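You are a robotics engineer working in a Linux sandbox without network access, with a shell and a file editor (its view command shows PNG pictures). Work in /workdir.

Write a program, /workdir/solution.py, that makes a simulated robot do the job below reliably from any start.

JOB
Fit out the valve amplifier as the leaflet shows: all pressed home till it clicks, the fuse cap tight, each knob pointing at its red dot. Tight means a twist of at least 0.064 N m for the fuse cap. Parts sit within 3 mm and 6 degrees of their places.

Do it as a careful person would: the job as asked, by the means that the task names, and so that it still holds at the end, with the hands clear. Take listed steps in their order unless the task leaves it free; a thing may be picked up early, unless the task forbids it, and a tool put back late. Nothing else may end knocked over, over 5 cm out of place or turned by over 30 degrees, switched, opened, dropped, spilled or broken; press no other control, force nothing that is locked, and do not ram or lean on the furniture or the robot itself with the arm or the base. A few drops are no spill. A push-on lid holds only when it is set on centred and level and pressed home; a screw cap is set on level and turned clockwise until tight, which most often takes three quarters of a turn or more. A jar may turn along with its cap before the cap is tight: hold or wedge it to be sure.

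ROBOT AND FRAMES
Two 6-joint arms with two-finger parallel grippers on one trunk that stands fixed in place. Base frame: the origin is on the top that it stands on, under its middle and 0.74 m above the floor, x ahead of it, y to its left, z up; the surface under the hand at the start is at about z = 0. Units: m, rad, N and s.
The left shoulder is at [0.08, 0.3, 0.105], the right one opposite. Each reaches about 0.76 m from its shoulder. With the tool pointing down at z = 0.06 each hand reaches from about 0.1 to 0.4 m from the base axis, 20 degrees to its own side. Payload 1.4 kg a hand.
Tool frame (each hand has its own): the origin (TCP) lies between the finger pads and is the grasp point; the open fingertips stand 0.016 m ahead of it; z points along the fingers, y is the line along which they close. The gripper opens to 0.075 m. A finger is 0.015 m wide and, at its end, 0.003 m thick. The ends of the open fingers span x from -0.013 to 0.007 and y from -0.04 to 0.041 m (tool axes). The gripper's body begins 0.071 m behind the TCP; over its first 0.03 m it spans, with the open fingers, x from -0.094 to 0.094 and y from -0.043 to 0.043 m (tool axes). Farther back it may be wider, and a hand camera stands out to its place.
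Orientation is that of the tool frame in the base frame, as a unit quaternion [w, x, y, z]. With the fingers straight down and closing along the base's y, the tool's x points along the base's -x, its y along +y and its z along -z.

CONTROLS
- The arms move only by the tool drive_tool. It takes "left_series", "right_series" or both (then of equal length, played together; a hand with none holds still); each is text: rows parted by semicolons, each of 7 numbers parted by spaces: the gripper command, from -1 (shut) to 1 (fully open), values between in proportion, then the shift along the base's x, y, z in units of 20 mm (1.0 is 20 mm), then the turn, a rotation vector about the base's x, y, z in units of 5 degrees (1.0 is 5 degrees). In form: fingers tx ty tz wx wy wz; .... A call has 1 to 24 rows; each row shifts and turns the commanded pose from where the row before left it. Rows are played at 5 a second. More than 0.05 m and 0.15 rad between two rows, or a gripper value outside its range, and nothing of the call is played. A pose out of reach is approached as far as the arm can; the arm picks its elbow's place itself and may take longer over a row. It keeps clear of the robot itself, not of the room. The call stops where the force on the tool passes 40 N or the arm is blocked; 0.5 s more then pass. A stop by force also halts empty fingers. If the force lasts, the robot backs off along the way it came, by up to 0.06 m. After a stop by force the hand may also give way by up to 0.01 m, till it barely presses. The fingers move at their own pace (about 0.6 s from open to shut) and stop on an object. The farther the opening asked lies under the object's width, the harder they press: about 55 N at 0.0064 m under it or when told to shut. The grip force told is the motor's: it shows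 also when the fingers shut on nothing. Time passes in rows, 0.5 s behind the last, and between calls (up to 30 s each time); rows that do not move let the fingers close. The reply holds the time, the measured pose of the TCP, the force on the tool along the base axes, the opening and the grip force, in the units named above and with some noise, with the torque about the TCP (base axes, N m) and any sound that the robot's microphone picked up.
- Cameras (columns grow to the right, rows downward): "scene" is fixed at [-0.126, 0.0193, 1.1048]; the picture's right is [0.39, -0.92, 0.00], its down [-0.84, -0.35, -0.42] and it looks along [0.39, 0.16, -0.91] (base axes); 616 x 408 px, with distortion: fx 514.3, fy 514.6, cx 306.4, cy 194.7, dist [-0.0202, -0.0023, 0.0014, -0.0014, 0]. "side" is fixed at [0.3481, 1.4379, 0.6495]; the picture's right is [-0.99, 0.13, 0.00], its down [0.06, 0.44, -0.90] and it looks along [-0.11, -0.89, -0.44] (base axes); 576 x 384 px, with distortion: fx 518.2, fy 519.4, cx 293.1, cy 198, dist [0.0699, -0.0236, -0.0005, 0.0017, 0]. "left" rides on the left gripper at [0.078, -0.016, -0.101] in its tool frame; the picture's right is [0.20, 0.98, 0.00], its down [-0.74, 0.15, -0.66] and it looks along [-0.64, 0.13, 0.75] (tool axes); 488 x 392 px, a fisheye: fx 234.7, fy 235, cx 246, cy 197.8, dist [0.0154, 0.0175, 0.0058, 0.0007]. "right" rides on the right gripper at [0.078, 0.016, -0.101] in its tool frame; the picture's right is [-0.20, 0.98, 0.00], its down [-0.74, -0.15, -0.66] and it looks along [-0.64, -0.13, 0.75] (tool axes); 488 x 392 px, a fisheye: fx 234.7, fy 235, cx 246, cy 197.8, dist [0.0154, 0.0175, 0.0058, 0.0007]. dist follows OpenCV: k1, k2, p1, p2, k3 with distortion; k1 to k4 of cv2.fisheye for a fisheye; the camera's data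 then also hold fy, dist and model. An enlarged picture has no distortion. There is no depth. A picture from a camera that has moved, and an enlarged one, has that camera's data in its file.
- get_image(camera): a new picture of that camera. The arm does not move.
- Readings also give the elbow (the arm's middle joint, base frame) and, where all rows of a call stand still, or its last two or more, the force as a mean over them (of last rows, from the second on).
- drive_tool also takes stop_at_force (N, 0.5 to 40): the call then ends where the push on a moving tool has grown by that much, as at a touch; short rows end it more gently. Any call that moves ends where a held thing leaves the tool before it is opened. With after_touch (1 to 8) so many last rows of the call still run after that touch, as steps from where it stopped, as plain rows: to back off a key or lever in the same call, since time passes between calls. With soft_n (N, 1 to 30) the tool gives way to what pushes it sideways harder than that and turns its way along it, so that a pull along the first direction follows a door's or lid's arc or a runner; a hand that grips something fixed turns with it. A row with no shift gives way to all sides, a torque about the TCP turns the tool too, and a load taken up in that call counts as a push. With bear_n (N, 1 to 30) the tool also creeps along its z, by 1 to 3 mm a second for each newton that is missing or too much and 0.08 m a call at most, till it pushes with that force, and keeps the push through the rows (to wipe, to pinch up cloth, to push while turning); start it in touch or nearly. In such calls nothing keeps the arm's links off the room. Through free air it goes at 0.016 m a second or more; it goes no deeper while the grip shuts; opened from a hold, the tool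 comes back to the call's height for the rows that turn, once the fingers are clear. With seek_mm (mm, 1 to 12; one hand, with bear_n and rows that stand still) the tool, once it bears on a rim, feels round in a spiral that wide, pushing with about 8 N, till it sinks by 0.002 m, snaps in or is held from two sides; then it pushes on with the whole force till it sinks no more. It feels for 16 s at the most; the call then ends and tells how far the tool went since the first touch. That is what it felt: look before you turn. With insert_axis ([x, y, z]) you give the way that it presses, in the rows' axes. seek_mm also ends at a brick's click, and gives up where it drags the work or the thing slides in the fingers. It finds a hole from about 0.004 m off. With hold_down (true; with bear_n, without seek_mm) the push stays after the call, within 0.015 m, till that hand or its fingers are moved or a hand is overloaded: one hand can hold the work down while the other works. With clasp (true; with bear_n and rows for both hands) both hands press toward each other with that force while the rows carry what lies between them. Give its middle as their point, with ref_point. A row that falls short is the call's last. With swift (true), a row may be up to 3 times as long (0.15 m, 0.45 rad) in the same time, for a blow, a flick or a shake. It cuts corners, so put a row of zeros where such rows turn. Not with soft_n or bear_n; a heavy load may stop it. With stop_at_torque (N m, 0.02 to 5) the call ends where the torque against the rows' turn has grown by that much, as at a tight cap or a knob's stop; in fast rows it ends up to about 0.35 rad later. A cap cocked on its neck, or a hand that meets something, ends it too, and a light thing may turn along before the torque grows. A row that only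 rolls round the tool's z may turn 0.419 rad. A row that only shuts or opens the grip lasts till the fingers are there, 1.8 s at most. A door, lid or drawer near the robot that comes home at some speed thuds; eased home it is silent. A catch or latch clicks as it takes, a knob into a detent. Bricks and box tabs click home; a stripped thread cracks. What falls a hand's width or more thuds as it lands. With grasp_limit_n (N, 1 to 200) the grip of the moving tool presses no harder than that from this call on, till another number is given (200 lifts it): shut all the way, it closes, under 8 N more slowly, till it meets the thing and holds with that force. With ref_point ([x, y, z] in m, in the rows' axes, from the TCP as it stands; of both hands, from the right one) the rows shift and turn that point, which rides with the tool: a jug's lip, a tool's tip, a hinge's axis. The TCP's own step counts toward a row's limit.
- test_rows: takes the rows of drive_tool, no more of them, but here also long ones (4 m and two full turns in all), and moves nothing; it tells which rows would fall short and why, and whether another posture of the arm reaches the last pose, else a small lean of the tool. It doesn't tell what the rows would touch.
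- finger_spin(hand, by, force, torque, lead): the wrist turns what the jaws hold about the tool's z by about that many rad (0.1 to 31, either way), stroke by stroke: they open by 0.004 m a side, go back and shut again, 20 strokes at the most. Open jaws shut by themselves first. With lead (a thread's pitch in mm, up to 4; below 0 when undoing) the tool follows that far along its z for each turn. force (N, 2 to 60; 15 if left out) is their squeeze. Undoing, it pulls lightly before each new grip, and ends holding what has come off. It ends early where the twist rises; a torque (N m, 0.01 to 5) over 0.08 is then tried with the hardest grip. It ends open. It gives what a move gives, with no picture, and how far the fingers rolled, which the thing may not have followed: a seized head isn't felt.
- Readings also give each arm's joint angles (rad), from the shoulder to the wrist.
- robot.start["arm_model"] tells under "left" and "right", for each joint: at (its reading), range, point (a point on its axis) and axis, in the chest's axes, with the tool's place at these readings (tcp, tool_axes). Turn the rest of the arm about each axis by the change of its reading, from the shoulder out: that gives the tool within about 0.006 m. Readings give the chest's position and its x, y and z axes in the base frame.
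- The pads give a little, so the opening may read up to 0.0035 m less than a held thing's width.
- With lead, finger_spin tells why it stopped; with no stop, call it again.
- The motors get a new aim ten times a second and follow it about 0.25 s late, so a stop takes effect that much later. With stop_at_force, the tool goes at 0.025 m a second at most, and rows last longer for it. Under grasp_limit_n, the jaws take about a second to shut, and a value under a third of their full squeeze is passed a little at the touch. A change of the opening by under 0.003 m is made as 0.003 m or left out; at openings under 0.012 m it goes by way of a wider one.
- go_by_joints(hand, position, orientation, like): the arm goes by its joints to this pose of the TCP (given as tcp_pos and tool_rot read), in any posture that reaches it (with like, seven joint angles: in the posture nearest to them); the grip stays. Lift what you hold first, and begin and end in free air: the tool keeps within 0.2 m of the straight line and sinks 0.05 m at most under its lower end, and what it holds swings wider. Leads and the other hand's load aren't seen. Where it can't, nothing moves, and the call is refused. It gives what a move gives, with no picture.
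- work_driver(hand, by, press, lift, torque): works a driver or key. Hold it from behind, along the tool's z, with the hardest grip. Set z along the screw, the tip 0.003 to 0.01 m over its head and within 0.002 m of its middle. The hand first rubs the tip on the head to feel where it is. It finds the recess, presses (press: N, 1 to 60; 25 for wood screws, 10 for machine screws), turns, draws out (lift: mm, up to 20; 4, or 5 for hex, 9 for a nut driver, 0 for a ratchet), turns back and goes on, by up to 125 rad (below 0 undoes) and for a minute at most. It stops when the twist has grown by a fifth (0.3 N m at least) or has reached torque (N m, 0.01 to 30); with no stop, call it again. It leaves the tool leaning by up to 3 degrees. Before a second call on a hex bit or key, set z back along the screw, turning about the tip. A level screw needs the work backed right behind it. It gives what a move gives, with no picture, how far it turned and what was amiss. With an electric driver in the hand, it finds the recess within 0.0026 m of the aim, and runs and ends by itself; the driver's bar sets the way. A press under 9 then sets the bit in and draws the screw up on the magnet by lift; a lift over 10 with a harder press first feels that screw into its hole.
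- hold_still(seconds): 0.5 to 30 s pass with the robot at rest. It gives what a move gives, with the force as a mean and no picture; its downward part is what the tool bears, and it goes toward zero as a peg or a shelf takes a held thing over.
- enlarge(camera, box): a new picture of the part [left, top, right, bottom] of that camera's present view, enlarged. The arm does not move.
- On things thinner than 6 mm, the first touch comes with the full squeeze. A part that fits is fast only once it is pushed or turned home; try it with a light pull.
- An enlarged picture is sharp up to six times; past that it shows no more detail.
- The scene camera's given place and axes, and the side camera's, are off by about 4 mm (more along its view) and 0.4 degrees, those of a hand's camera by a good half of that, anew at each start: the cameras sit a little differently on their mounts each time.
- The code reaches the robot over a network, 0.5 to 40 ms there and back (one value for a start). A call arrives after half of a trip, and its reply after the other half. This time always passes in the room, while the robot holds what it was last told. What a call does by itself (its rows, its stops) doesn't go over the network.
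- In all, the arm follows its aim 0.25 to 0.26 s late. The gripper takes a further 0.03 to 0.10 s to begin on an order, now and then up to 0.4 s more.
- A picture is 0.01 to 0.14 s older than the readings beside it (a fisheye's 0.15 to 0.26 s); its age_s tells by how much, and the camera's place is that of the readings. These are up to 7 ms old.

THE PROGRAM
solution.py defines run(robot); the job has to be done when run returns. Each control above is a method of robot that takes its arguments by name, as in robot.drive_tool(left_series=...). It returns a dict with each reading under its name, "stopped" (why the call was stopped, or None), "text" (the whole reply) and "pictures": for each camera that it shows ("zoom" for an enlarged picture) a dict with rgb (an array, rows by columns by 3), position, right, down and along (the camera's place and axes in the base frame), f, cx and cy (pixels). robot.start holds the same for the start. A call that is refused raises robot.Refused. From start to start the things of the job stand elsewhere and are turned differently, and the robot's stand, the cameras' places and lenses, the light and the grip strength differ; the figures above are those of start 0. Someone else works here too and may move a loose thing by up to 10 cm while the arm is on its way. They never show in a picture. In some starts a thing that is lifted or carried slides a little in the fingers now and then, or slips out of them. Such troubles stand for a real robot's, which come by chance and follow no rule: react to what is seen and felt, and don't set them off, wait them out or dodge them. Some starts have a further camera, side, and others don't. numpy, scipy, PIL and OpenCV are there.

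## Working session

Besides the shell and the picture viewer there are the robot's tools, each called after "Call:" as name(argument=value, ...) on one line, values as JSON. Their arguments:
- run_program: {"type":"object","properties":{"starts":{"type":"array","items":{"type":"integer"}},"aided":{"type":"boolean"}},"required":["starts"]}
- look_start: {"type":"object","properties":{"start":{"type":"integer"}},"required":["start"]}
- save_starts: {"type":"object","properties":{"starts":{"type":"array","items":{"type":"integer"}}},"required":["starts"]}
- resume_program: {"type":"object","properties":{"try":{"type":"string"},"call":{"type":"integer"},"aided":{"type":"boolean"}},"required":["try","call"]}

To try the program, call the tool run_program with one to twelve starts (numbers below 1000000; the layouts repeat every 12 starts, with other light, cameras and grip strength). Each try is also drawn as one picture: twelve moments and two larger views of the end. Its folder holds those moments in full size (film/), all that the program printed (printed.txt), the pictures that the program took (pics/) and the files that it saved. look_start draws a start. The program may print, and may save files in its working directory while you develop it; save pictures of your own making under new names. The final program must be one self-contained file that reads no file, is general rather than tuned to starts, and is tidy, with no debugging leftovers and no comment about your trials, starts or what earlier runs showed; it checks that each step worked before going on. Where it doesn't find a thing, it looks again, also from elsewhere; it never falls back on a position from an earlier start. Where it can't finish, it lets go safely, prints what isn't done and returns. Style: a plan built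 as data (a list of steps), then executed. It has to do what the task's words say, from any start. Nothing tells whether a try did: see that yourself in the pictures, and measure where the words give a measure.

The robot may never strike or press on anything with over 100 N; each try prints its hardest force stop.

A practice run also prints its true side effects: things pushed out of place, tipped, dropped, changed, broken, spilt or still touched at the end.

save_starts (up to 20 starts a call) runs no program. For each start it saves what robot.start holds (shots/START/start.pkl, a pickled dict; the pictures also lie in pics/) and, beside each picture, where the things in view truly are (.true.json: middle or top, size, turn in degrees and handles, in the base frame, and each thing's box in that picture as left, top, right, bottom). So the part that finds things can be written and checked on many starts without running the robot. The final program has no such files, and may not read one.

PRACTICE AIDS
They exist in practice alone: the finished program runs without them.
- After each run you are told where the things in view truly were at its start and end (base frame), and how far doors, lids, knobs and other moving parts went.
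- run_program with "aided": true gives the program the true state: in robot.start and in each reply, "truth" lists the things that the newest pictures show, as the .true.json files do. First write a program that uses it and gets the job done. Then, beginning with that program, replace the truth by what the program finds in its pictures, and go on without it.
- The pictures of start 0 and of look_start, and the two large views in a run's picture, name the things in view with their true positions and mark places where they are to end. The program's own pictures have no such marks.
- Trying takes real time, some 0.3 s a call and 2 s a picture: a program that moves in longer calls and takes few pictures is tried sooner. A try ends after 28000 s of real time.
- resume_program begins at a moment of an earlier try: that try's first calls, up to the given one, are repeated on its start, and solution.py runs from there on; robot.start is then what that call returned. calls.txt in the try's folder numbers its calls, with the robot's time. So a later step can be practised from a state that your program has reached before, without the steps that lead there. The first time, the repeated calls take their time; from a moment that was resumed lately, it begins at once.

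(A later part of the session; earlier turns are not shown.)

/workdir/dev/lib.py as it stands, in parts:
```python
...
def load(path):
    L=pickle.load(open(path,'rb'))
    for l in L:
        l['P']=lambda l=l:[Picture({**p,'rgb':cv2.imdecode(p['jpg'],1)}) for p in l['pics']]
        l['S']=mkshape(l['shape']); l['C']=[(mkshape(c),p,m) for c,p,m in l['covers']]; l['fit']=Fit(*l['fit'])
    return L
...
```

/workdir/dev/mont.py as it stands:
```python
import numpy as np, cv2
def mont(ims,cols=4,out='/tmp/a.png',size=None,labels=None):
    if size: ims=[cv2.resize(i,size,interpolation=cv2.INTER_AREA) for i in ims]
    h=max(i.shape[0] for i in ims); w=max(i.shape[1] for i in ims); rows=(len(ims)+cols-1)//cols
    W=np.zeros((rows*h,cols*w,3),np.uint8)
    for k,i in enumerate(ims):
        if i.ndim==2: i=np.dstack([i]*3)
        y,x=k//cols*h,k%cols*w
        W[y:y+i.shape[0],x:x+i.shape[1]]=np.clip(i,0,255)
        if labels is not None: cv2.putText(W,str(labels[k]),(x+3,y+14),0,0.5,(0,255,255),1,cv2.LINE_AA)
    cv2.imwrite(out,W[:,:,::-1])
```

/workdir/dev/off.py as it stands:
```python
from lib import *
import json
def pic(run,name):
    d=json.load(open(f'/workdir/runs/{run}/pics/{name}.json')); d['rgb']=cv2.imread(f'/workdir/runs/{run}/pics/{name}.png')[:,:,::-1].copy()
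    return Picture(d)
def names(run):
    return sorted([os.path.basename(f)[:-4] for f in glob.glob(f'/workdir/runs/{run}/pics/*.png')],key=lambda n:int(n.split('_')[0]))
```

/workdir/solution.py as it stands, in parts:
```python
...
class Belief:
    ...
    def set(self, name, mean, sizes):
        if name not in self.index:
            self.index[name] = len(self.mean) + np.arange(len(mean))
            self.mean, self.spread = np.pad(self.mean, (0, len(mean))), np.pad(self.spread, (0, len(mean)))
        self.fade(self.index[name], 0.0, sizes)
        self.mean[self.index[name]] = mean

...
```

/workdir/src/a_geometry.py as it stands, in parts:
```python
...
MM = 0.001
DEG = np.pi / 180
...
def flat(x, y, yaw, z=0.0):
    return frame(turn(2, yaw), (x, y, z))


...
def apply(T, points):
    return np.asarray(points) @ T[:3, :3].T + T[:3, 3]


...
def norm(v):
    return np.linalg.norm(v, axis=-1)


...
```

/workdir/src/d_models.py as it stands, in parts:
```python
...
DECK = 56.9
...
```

View /tmp/end036_0.png

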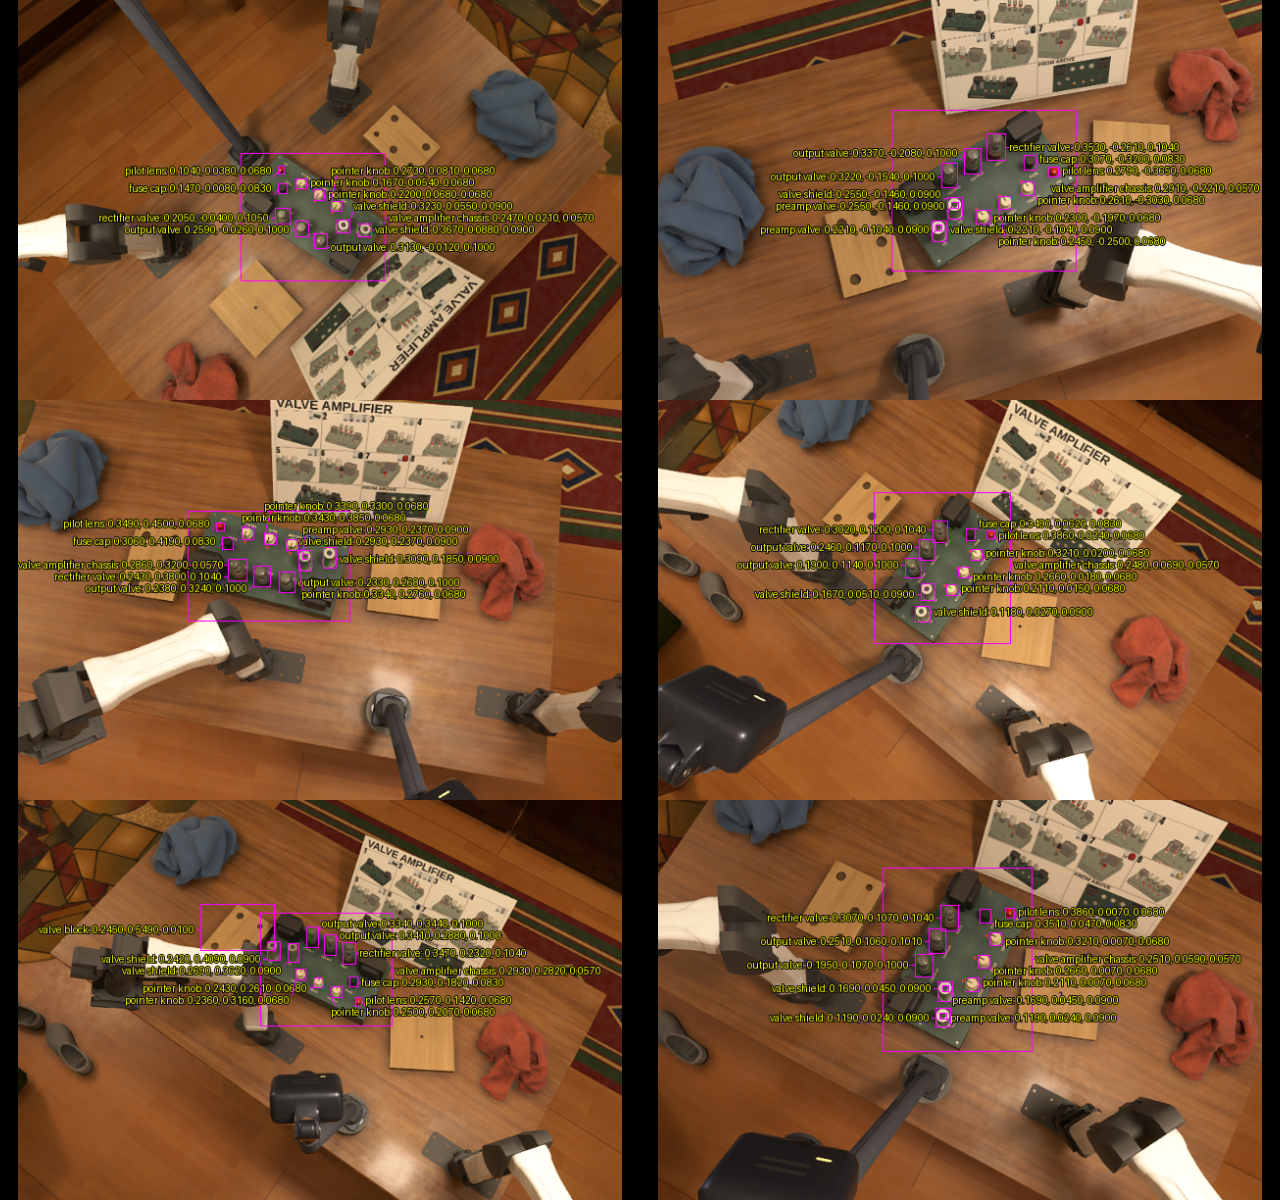

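View /tmp/end036_1.png

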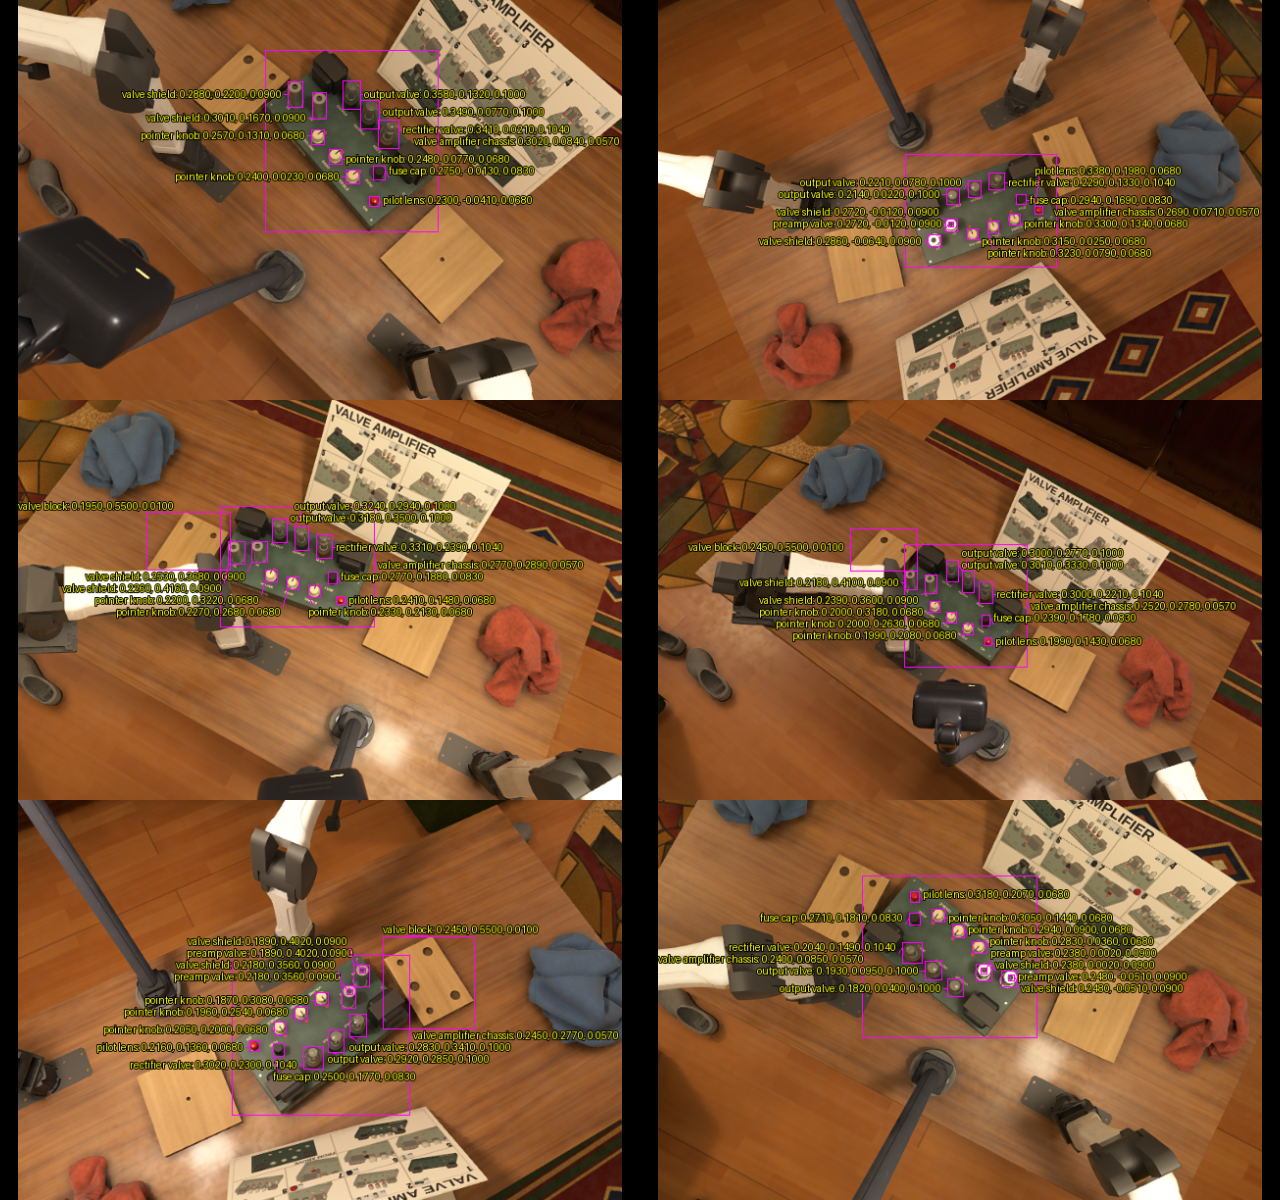

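```bash
cd /workdir; grep -n "except" solution.py; grep -n "OCTAL_SOCKETS =\|NOVAL_SOCKETS =\|SHAFTS =\|FUSE_HOLDER\b.*=\|LAMP\b.*=" solution.py | head; sed -n '/^class Arm/,/^class /p' solution.py | sed -n 1,200p
```

```text
2020:            except Failure:
2223:            except (Failure, self.robot.Refused) as trouble:
2249:            except (Failure, self.robot.Refused) as trouble:
2284:    except (Failure, robot.Refused) as trouble:
530:OCTAL_SOCKETS = [(-56, 48), (0, 48), (56, 48)]
531:NOVAL_SOCKETS = [(-132, -35), (-82, -14)]
532:SHAFTS = [(-40, -52), (15, -52), (70, -52)]
533:FUSE_HOLDER = (100, -12)
534:LAMP = (135, -52)
547:    s.lathe(*FUSE_HOLDER, [(10.42, 0), (10.42, 2.67), (6.14, 2.67), (6.14, 20.4), (3.57, 20.4), (3.57, 5)], smooth=(5,))
548:    s.prism(polygon(*LAMP, 10.15, 6, np.pi / 6), 0, 2.65, step=2.5, foot=False)
2268:    Step("fuse", FUSE, seat(FUSE_HOLDER, 2.2, 18.2, force=6, spare=7), Fitter.drop_in),
2269:    Step("fuse cap", CAP, seat(FUSE_HOLDER, 18, 16.5, catch=2.4, force=3), Fitter.start_thread),
class Arm:
    """One arm. Postures are in joint readings; tool poses are true ones, as far as the belief knows them."""

    def __init__(self, robot, side, belief):
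        self.robot, self.side, self.belief = robot, side, belief
        self.sign = 1 if side == "left" else -1
        self.base = np.array([0.06, 0.3 * self.sign, 0.105])
        self.parked = np.array([2.2 * self.sign, -0.05, 1.25, 1.45, 0, 0])
        self.camera, self.mount = Camera(robot, side), camera_mount(side)
        self.mount_spread = spread_of((2.3, 2.3, 4.5), (0.25, 0.25, 0.25))
        self.opening, self.q, self.aimed, self.clicked, self.shunned = OPEN, None, None, False, []
        belief.set(side, ERROR_MEAN, ERROR_SIZES)
        self.read(robot.start)
        self.trust_start()

    def trust_start(self):
        """At the start the TCP's place is read well, though its axes are not."""
        def place(error):
            return frame(p=true_tool(self.base, self.q, error)[:3, 3])
        expected, _, before = self.belief.expect(place, [self.side])
        gain = before @ np.linalg.inv(before + (3 * MM) ** 2 * np.eye(6))
        step = gain @ twist(inv(expected) @ frame(p=self.reading[:3, 3]))
        self.belief.correct(place, [self.side], expected @ nudge(step), before - gain @ before)

    def read(self, reply):
        w, x, y, z = reply[self.side + "_tool_rot"]
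        self.reading = frame(Rotation.from_quat([x, y, z, w]).as_matrix(), reply[self.side + "_tcp_pos"])
        self.width, self.time = reply[self.side + "_gripper_width"], reply["time"]
        self.torque = reply[self.side + "_ft_torque"][2]
        for sound in re.findall(r"snap|pop", " ".join(re.findall(r"heard:.*", reply.get("text", "")))):
            self.clicked = sound == "snap"
        before, self.q = self.q, solve(self.base, self.reading)
        if before is not None:
            keep = np.exp(-0.03 - norm(self.q - before) / 0.8)
            self.belief.fade(self.belief.index[self.side][-6:], keep, REST_SIZES)
        return reply

    @property
    def tool(self):
        return self.tool_at(self.q)

    @property
    def eye(self):
        return self.tool @ self.mount

    def tool_at(self, q):
        return true_tool(self.base, q, self.belief[self.side])

    def posture_for(self, tool):
        return read_posture(self.base, tool, self.belief[self.side])

    def series(self, steps):
        """The rows for steps of (shift, rotation vector) in the base's axes."""
        grip = np.clip(2 * self.opening / OPEN - 1, -1, 1)
        rows = [" ".join(f"{v:.4f}" for v in (grip, *step[:3] / 0.02, *step[3:] / (5 * DEG))) for step in steps]
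        return {self.side + "_series": ";".join(rows)}

    def drive(self, steps, **options):
        for k in range(0, len(steps), 24):
            reply = self.read(self.robot.drive_tool(**self.series(steps[k:k + 24]), **options))
            if reply["stopped"]:
                self.aimed = None
                raise Failure(f"the {self.side} arm was stopped: {reply['stopped']}")

    def allows(self, q):
        """Whether the controller lets the hand go to a posture, and a little nearer to the robot's body."""
        if self_gap(self.base, q) > 0.045:
            return True
        high = np.r_[q[0], RAISED, 0, 0]
        poses = list(chain(self.base, np.r_[np.linspace(self.q, high, 10), np.linspace(high, q, 10)[1:]])[-1])
        nearest = min(self.base[:2], np.zeros(2), key=lambda foot: norm(foot - poses[-1][:2, 3]))
        poses.append(shift(*0.007 * unit(nearest - poses[-1][:2, 3]), 0) @ poses[-1])
        reply = self.robot.test_rows(**self.series([step_between(A, B) for A, B in zip(poses, poses[1:])]))
        return f"{len(poses) - 1} (" not in reply["text"]

    def wait(self, rows=1, **options):
        self.drive(np.zeros((rows, 6)), **options)

    def set_opening(self, opening, **options):
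        self.opening = opening
        self.wait(2, **options)

    def follow(self, readings):
        self.aimed = None
        self.drive([step_between(A, B) for A, B in zip([self.reading, *readings], readings)])

    def glide(self, *postures):
        """Goes through the postures, straight in the joints."""
        readings = []
        for a, b in zip([self.q, *postures], postures):
            for count in itertools.count(1):
                poses = chain(self.base, np.linspace(a, b, count + 1))[-1]
                turned = norm(rotvec(poses[1:, :3, :3] @ poses[:-1, :3, :3].transpose(0, 2, 1)))
                if turned.max() < 0.12 and norm(np.diff(poses[:, :3, 3], axis=0)).max() < 0.03:
                    break
            readings += list(poses[1:])
        self.follow(readings)

    def slide(self, tool, pace=0.012):
        """Goes straight to a tool pose."""
        q = self.posture_for(tool)
        if slack(q) < -0.05:
            raise Failure("a pose is out of reach")
        goal = chain(self.base, q)[-1]
        way, turned = goal[:3, 3] - self.reading[:3, 3], rotvec(goal[:3, :3] @ self.reading[:3, :3].T)
        count = int(max(norm(way) / pace, norm(turned) / 0.08)) + 1
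        self.follow([frame(rotmat(turned * k) @ self.reading[:3, :3], self.reading[:3, 3] + way * k)
                     for k in np.arange(1, count + 1) / count])

    def rise(self, height, pace=0.012):
        """Goes straight up by height, or as far as the arm reaches. Gives how far that is."""
        for far in height * np.array([1.0, 0.8, 0.6, 0.4, 0.2]):
            if slack(self.posture_for(above(self.tool, far))) > -0.02:
                self.slide(above(self.tool, far), pace)
                return far
        return 0.0

    def comes_away(self):
        """Lifts the hand a little and tells whether it follows. If it is held fast, the pull is taken off again."""
        level = self.tool[2, 3]
        asked = self.rise(FIRST_LIFT, pace=0.005)
        free = asked < FIRST_LIFT / 2 or self.tool[2, 3] > level + 0.004
        if not free:
            self.slide(above(self.tool, -asked), pace=0.005)
        return free

    def reach(self, tool, near=0.6 * MM, tries=4):
        """Goes to a tool pose and makes up for the joints' friction. Gives how far off it ends."""
        for count in range(1, 2 * tries + 1):
            self.slide(tool)
            miss, twisted = norm(twist(inv(self.tool) @ tool).reshape(2, 3))
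            if miss < near and twisted < near / 0.05 or count >= tries and not 2 * MM < miss < 7 * MM:
                break
        return miss

    def lean(self, tools, force, trim=np.zeros(3)):
        """Goes through tool poses while pushing straight down: each soft joint is set off as far as it will give."""
        q = self.posture_for(np.array(tools))
        if slack(q).min() < -0.1:
            raise Failure("a pose is out of reach")
        goals = chain(self.base, pushing(q, force))[-1]
        first = step_between(self.reading if self.aimed is None else self.aimed, goals[0]) + np.r_[trim, 0, 0, 0]
        count = int(max(norm(first[:3]) / 0.005, norm(first[3:]) / 0.08)) + 1
        steps = [first / count] * count + [step_between(A, B) for A, B in zip(goals, goals[1:])]
        self.drive(steps + [np.zeros(6)] * 2)
        self.aimed = goals[-1]

    def relax(self):
        """Takes all load off what the hand holds or touches."""
        for _ in range(2):
            self.lean([self.tool], 0)

    def mean_torque(self, count):
        """The torque on the tool about the vertical, as a mean of several readings."""
        readings = []
        for _ in range(count):
            self.wait()
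            readings.append(self.torque)
        return np.mean(readings)

    def find_mount(self):
        """Refines where the camera sits on the hand from how it sees the empty fingers."""
        shape, prior = hand_shape(self.width), inv(self.mount)
        wide = self.camera.wide()
        close = self.camera.close_up(wide, apply(prior, shape.creases[:, 0]))
        carry = carry_spread(self.mount)
        fit = fit_shape([close, wide], shape, prior, carry @ self.mount_spread @ carry.T)
        if fit.share > 0.4:
            self.mount, carry = inv(fit.pose), carry_spread(fit.pose)
            self.mount_spread = carry @ fit.spread @ carry.T + spread_of((0.2, 0.2, 0.2), (0, 0, 0))


# ---------------------------------------------------------------- what stands on the table

class Part:
```

```bash
cd /workdir; ls runs/036_start219/pics | tail -4; cat runs/036_start219/pics/$(ls runs/036_start219/pics | grep json | sed -n 100p); echo; ls runs/036_start219; cat dev/k1.py | head -40
```

```text
996_right.json
996_right.png
997_zoom.json
997_zoom.png
{"position": [0.2286, 0.1295, 0.2015], "right": [-0.5255, 0.8509, -0.0034], "down": [0.6668, 0.4143, 0.6195], "along": [0.5284, 0.3232, -0.785], "f": 234.7, "cx": 246.0, "cy": 197.8, "fy": 235.0, "dist": [0.0154, 0.0175, 0.0058, 0.0007], "model": "fisheye", "age_s": 0.253}
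calls.txt
film
film.png
pics
printed.txt
solution.py
from off import *
sh=Shape().add(CHASSIS.shape,frame())
for st in PLAN[:11]: sh.add(bulk(st.kind),st.place.pose)
def study(run,C,ns,side,goal,show=None):
    N=names(run); M=camera_mount(side); inhand=None
    for n in ns:
        w=pic(run,n); z=pic(run,N[N.index(n)+1]); cov=[(hand_solid(0.022),inv(M),MM)]
        f=max((fit_shape([w],sh,inv(w.pose)@shift(dx,dy,0.005)@C,spread_of((8,8,8),(3,3,3)),cov) for dx in (-.015,0,.015) for dy in (-.025,0,.025)),key=lambda f:f.share)
        f=fit_shape([w,z],sh,f.pose,spread_of((2,2,2),(1,1,1)),cov,f.pose)
        G=f.pose@goal; tool=inv(G)@inv(M)
        prior=G@frame(p=tool[:3,3]-KNOB.hold*UP) if n!=ns[-1] else G
        if inhand is not None and n!=ns[-1]: prior=inhand
        g=fit_shape([z,w],KNOB.shape,prior,spread_of((1.5,1.5,1.5),(2,2,4)),cov)
        g2=fit_shape([z,w],KNOB.shape,prior,spread_of((1.5,1.5,1.5),(2,2,4)),cov,prior)
        if inhand is None: inhand=g.pose
        P=inv(G)@g.pose
        print(run[-3:],n,f'share {f.share:.2f} knob {g.share:.2f}/{g2.share:.2f} hand yaw {np.degrees(np.arctan2(tool[1,1],tool[0,1])):.1f} knob at',(P[:3,3]/MM).round(1),f'yaw {yaw_of(P)/DEG:.1f}/{yaw_of(inv(G)@g2.pose)/DEG:.1f} inhand',tw(inv(inhand)@g.pose),'q6',solve(np.array([.06,.3*(1 if side=="left" else -1),.105]),w.pose@inv(M)).round(3))
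        if show is not None: show.append(draw(z,[(KNOB.shape,g.pose,cov)]))
if __name__=='__main__':
    ims=[]
    study('032_start211',flat(.24,.085,79*DEG,DECK*MM),['1556_right','1563_right','1577_right','1581_right','1600_right'],'right',PLAN[11].place.pose,ims)
    study('032_start207',flat(.269,.071,82*DEG,DECK*MM),['1511_right','1518_right','1533_right','1537_right','1556_right'],'right',PLAN[11].place.pose,ims)
    mont(ims,5,size=(310,310))
```

```bash
cd /workdir/dev; cat > /tmp/fz.py <<'E'
import sys; sys.path.insert(0,'/workdir/dev')
from off import *
from mont import mont
CH={212:(.247,.021,-166),215:(.248,.069,3),216:(.293,.282,-83),219:(.269,.071,82),220:(.277,.289,-83),221:(.252,.278,-91)}
ims=[];lab=[]
for s,(x,y,a) in CH.items():
    run=f'036_start{s}'; C=flat(x,y,a*DEG,DECK*MM); P=apply(C,np.array([[.1,-.012,.02]]))[0]
    sel=[]
    for n in names(run):
        if 'zoom' not in n: continue
        d=json.load(open(f'/workdir/runs/{run}/pics/{n}.json'))
        v=P-np.array(d['position']); r=np.linalg.norm(v)
        if r<0.24 and np.degrees(np.arccos(v@np.array(d['along'])/r))<13: sel.append(n)
    print(s,sel)
    for n in (sel[2:9]+sel[-1:]*8)[:8]:
        ims.append(cv2.imread(f'/workdir/runs/{run}/pics/{n}.png')[:,:,::-1].copy()); lab.append(f'{s} {n[:-5]}')
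mont(ims,8,'/tmp/a.png',size=(200,200),labels=lab)
E
python3 /tmp/fz.py
```

```text
212 []
215 ['128_zoom', '141_zoom', '1017_zoom', '1558_zoom', '1565_zoom', '1601_zoom', '1642_zoom', '1649_zoom', '1661_zoom', '1668_zoom', '1672_zoom', '1689_zoom']
216 ['1515_zoom', '1563_zoom', '1605_zoom', '1610_zoom', '1616_zoom', '1638_zoom', '1642_zoom', '1661_zoom']
219 ['1119_zoom', '1702_zoom', '1706_zoom', '1711_zoom', '1723_zoom', '1727_zoom', '1746_zoom', '1846_zoom', '1860_zoom', '1864_zoom', '1881_zoom']
220 ['900_zoom', '906_zoom', '939_zoom', '1541_zoom']
221 ['1639_zoom', '1688_zoom']
```

View /tmp/a.png

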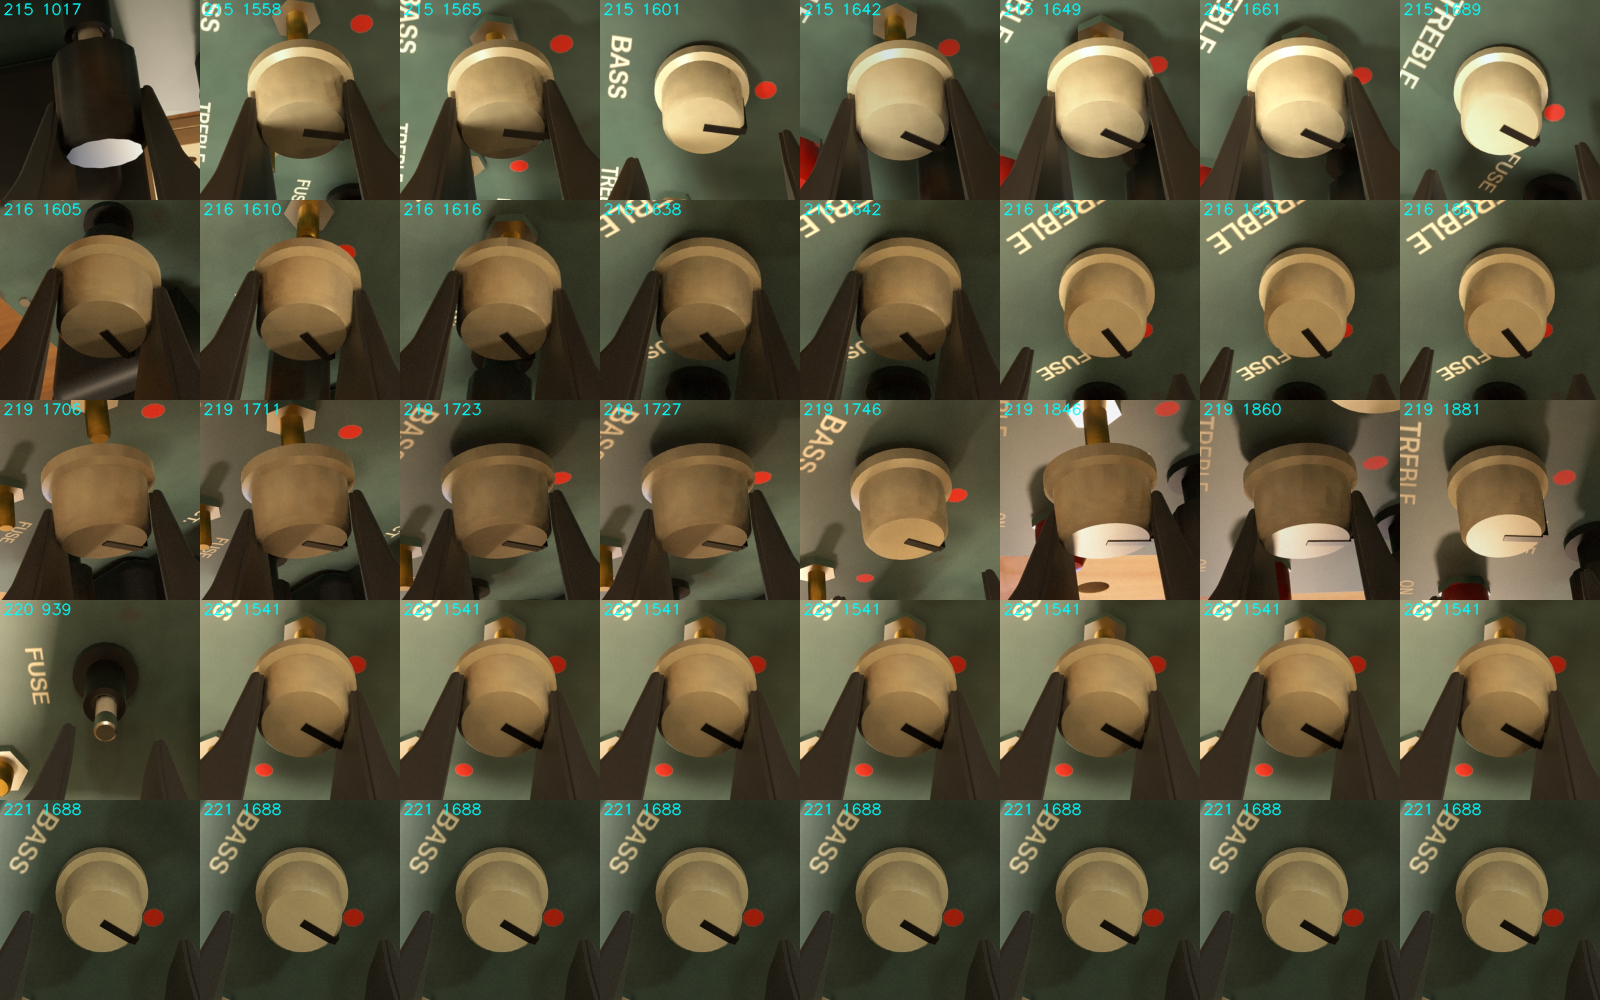

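```bash
cd /workdir/dev; cat > /tmp/fz.py <<'E'
import sys; sys.path.insert(0,'/workdir/dev')
from off import *
from mont import mont
CH={212:(.247,.021,-166),215:(.248,.069,3),216:(.293,.282,-83),219:(.269,.071,82),220:(.277,.289,-83),221:(.252,.278,-91)}
ims=[];lab=[]
for s,(x,y,a) in CH.items():
    run=f'036_start{s}'; N=names(run); num=lambda n:int(n.split('_')[0])
    # the tightening is the longest run of wide pictures with no close-up among them
    Z=[n for n in N if 'zoom' in n]
    k=max(range(len(Z)-1),key=lambda k:N.index(Z[k+1])-N.index(Z[k]))
    print(s,Z[k],Z[k+1])
    for n in Z[k-15:k+1][::1]:
        ims.append(cv2.imread(f'/workdir/runs/{run}/pics/{n}.png')[:,:,::-1].copy()); lab.append(f'{s} {n[:-5]}')
mont(ims,16,'/tmp/a.png',size=(120,120),labels=lab)
E
python3 /tmp/fz.py
```

```text
212 834_zoom 1138_zoom
215 1038_zoom 1367_zoom
216 980_zoom 1310_zoom
219 1138_zoom 1453_zoom
220 1022_zoom 1339_zoom
221 1028_zoom 1431_zoom
```

View /tmp/a.png

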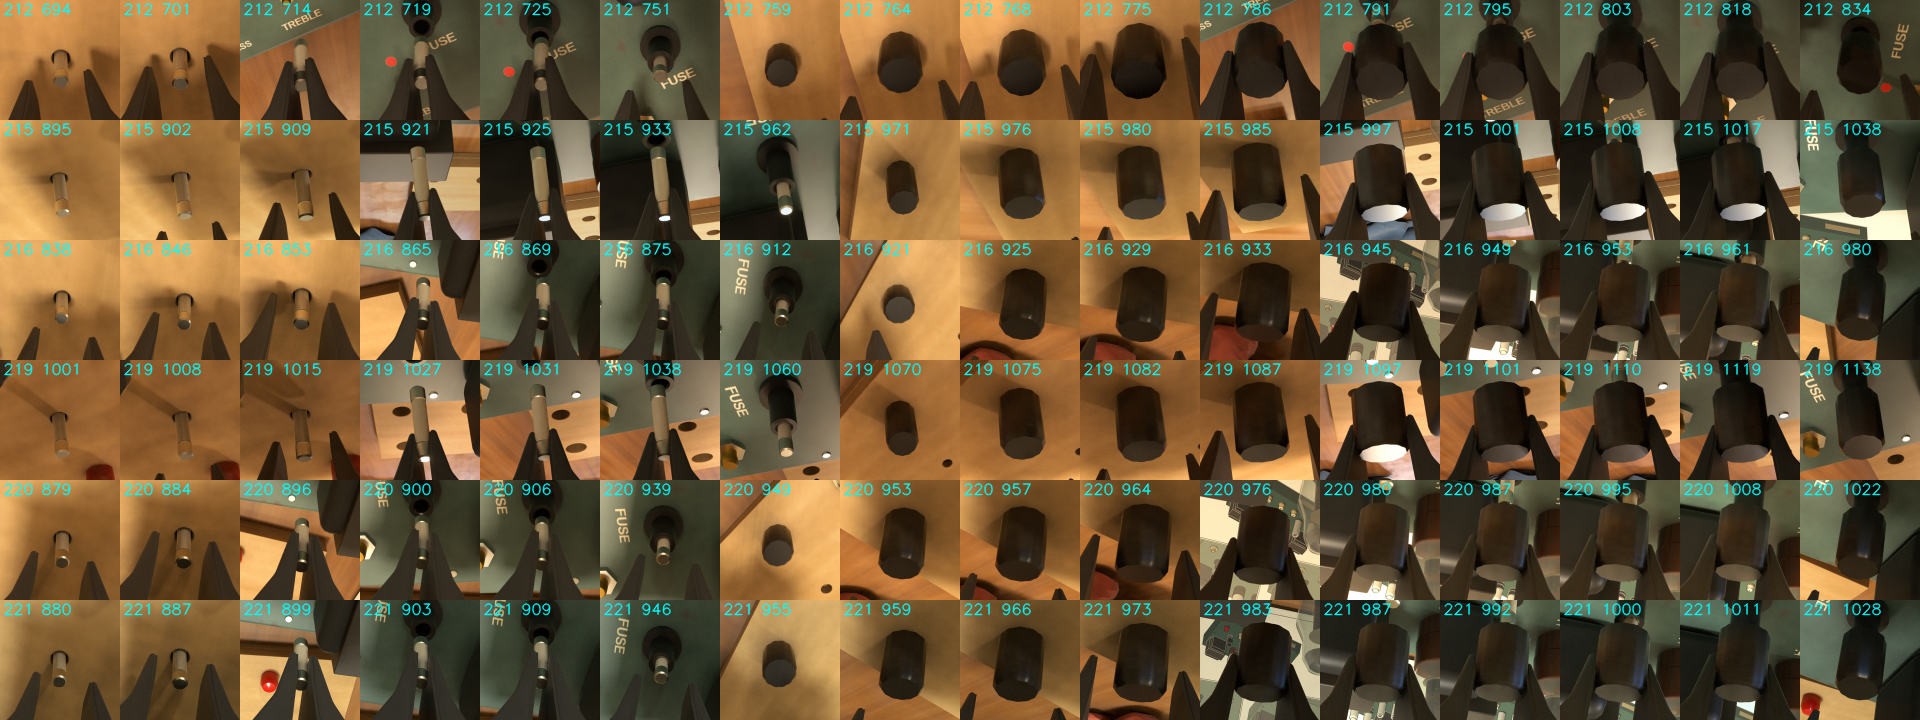

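```bash
cd /workdir/dev; cat > /tmp/fz2.py <<'E'
import sys; sys.path.insert(0,'/workdir/dev')
from off import *
from mont import mont
ims=[];lab=[]
for s,a,b in ((219,205,600),(216,200,440),(215,560,790)):
    run=f'036_start{s}'; num=lambda n:int(n.split('_')[0])
    Z=[n for n in names(run) if 'zoom' in n and a<=num(n)<=b]
    print(s,len(Z))
    for n in Z:
        ims.append(cv2.imread(f'/workdir/runs/{run}/pics/{n}.png')[:,:,::-1].copy()); lab.append(f'{s} {n[:-5]}')
mont(ims,14,'/tmp/a.png',size=(130,130),labels=lab)
E
python3 /tmp/fz2.py
```

```text
219 53
216 29
215 24
```

View /tmp/a.png

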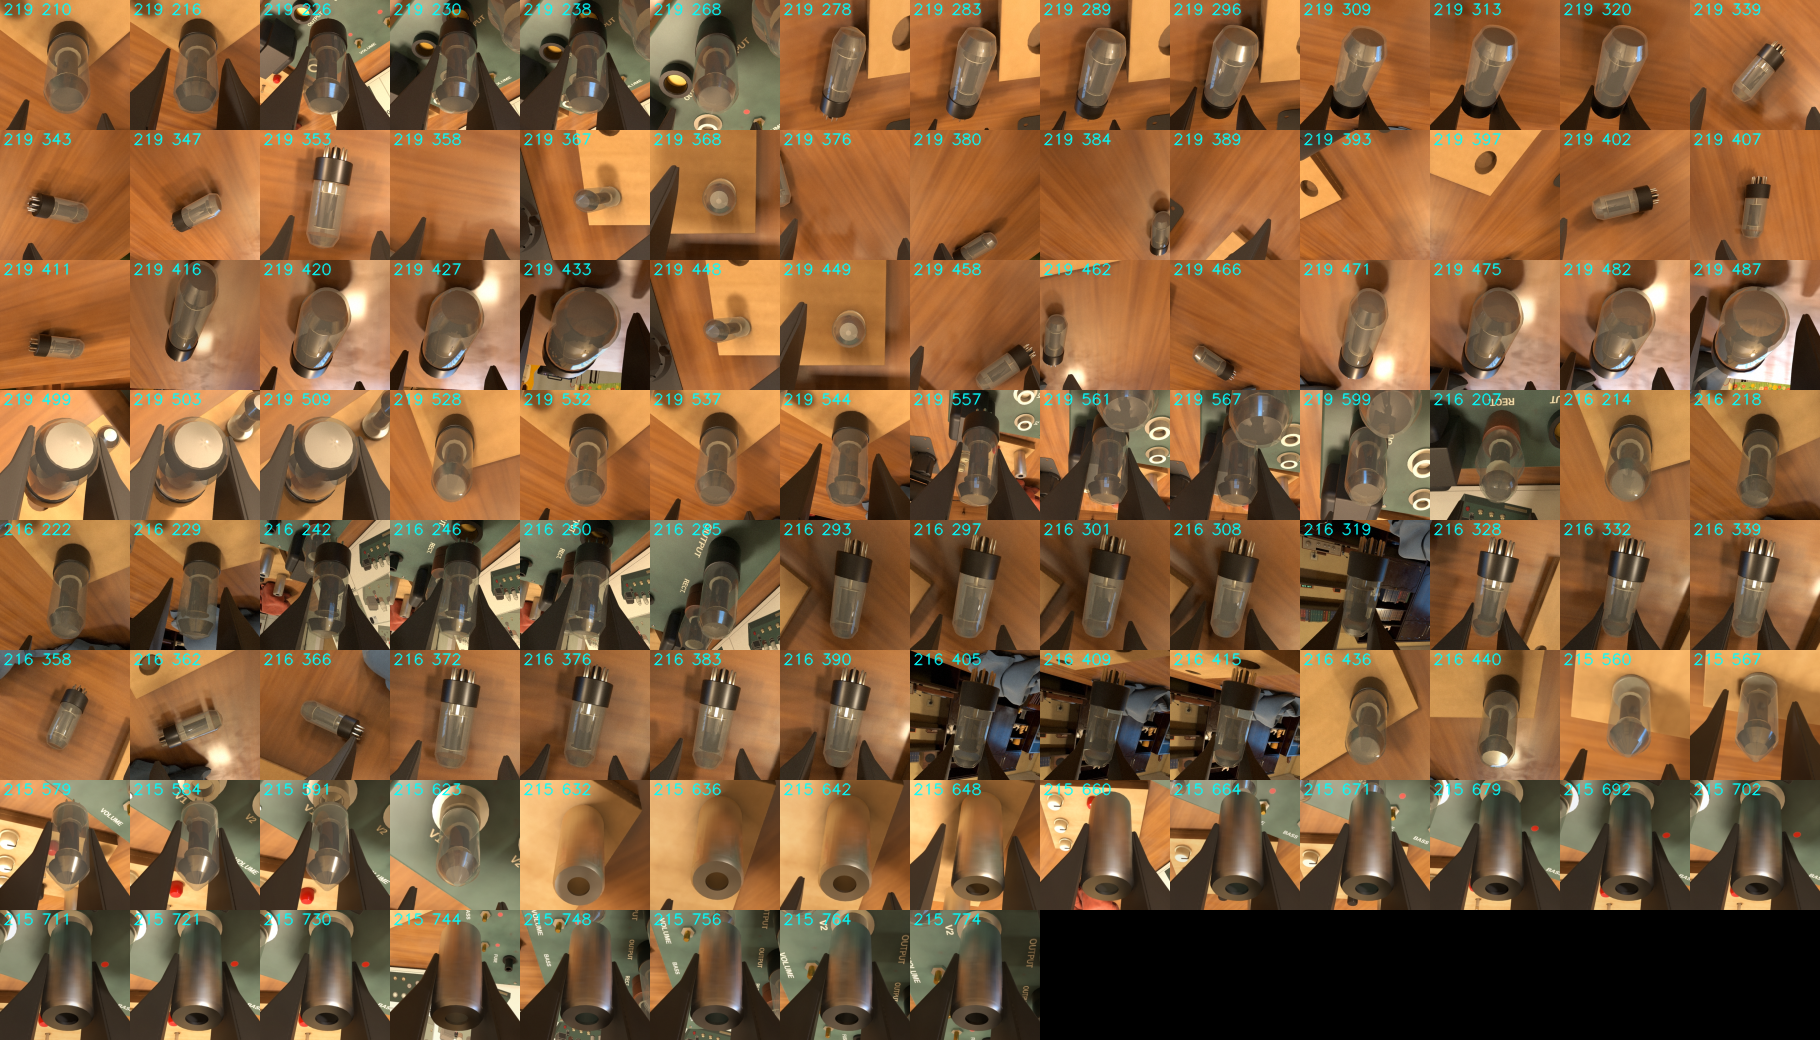

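```bash
cd /workdir; python3 - <<'E'
import numpy as np
# true end positions as reported by run 036: chassis (x,y,yaw); valves, shields/preamps, knobs (x,y,yaw), cap, lens
D={
212:((.247,.021,-166),[(.259,-.026),(.313,-.012),(.205,-.04),(.367,.088),(.323,.055),(.147,.008),(.104,.038)],[(.22,.068,-166),(.167,.054,-166),(.273,.081,-166)]),
213:((.291,-.221,-74),[(.322,-.154),(.337,-.208),(.353,-.261),(.255,-.146),(.221,-.104),(.307,-.32),(.279,-.365)],[(.261,-.303,-73),(.23,-.197,-74),(.245,-.25,-73)]),
214:((.286,.32,85),[(.233,.268),(.238,.324),(.243,.38),(.309,.185),(.293,.237),(.306,.419),(.349,.45)],[(.343,.385,85),(.339,.33,85),(.334,.276,85)]),
215:((.248,.069,3),[(.19,.114),(.246,.117),(.302,.12),(.118,.027),(.167,.051),(.349,.062),(.386,.024)],[(.321,.02,3),(.266,.018,3),(.211,.015,4)]),
216:((.293,.282,-83),[(.334,.344),(.341,.288),(.347,.232),(.269,.362),(.242,.409),(.293,.182),(.257,.142)],[(.243,.261,-83),(.236,.316,-83),(.25,.207,-83)]),
217:((.251,.059,0),[(.195,.107),(.251,.106),(.307,.107),(.119,.024),(.169,.045),(.351,.047),(.386,.007)],[(.211,.007,0),(.321,.007,0),(.266,.007,0)]),
218:((.302,.084,-99),[(.358,.132),(.349,.077),(.341,.021),(.288,.22),(.301,.167),(.275,-.013),(.23,-.041)],[(.257,.131,-99),(.248,.077,-98),(.24,.023,-98)]),
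219:((.269,.071,82),[(.214,.022),(.221,.078),(.229,.133),(.286,-.064),(.272,-.012),(.294,.169),(.338,.198)],[(.315,.025,83),(.323,.079,82),(.33,.134,83)]),
220:((.277,.289,-83),[(.318,.35),(.324,.294),(.331,.239),(.253,.368),(.226,.416),(.277,.188),(.241,.148)],[(.22,.322,-83),(.233,.213,-84),(.227,.268,-83)]),
221:((.252,.278,-91),[(.301,.333),(.3,.277),(.3,.221),(.239,.36),(.218,.41),(.239,.178),(.199,.143)],[(.2,.318,-90),(.2,.263,-91),(.199,.208,-91)]),
222:((.245,.277,-81),[(.283,.341),(.292,.285),(.302,.23),(.218,.356),(.189,.402),(.25,.177),(.216,.136)],[(.187,.308,-81),(.205,.2,-81),(.196,.254,-81)]),
223:((.24,.085,79),[(.182,.04),(.193,.095),(.204,.149),(.248,-.051),(.238,.002),(.271,.181),(.318,.207)],[(.305,.144,79),(.294,.09,79),(.283,.036,80)])}
S=np.array([(-56,48),(0,48),(56,48),(-132,-35),(-82,-14),(100,-12),(135,-52),(-40,-52),(15,-52),(70,-52)])
for s,((x,y,a),P,K) in D.items():
    c,n=np.cos(np.radians(a)),np.sin(np.radians(a))
    L=(np.array(P+[k[:2] for k in K])-(x,y))@np.array([[c,-n],[n,c]])*1000
    d=np.linalg.norm(L[:,None]-S,axis=2)
    print(s,'all seats taken',len(set(d.argmin(1)))==10,'worst mm %.1f'%d.min(1).max(),'worst knob deg',max(abs(k[2]-a) for k in K))
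E
cmp solution.py runs/036_start223/solution.py && echo "solution.py is the file that ran"; grep -nE "open\(|imwrite|imread|pickle|truth|np\.load|np\.save|TODO|debug" solution.py; grep -n "print(" solution.py; sed -n 1,30p solution.py
```

```text
212 all seats taken True worst mm 1.2 worst knob deg 0
213 all seats taken True worst mm 0.8 worst knob deg 1
214 all seats taken True worst mm 0.9 worst knob deg 0
215 all seats taken True worst mm 0.8 worst knob deg 1
216 all seats taken True worst mm 0.9 worst knob deg 0
217 all seats taken True worst mm 1.0 worst knob deg 0
218 all seats taken True worst mm 0.7 worst knob deg 1
219 all seats taken True worst mm 1.4 worst knob deg 1
220 all seats taken True worst mm 1.1 worst knob deg 1
221 all seats taken True worst mm 1.6 worst knob deg 1
222 all seats taken True worst mm 1.4 worst knob deg 0
223 all seats taken True worst mm 1.3 worst knob deg 1
solution.py is the file that ran
2224:                print(f"{step.label}: {trouble}")
2250:                print(trouble)
2285:        print(trouble)
2288:    print(f"Not done: {undone}" if undone else "The amplifier is fitted out.")
"""Fits out the valve amplifier: valves, shields, fuse, fuse cap, pilot lens and knobs, in the leaflet's order.

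Things are found by fitting models of their edges to the pictures. Each sighting also tells how far the
joint readings are off, so that a part can be lined up with its seat by eye and then felt into it.
The job itself is the list PLAN at the end.
"""
import itertools
import re
from collections import Counter, namedtuple

import cv2
import numpy as np
from scipy.spatial import ConvexHull
from scipy.spatial.transform import Rotation

MM = 0.001
DEG = np.pi / 180
UP = np.array([0.0, 0.0, 1.0])
YAWS = np.arange(24) * 15 * DEG


class Failure(Exception):
    """Something that did not work out."""


class Missing(Failure):
    """Something that was looked for all over in vain."""


# ---------------------------------------------------------------- geometry
```

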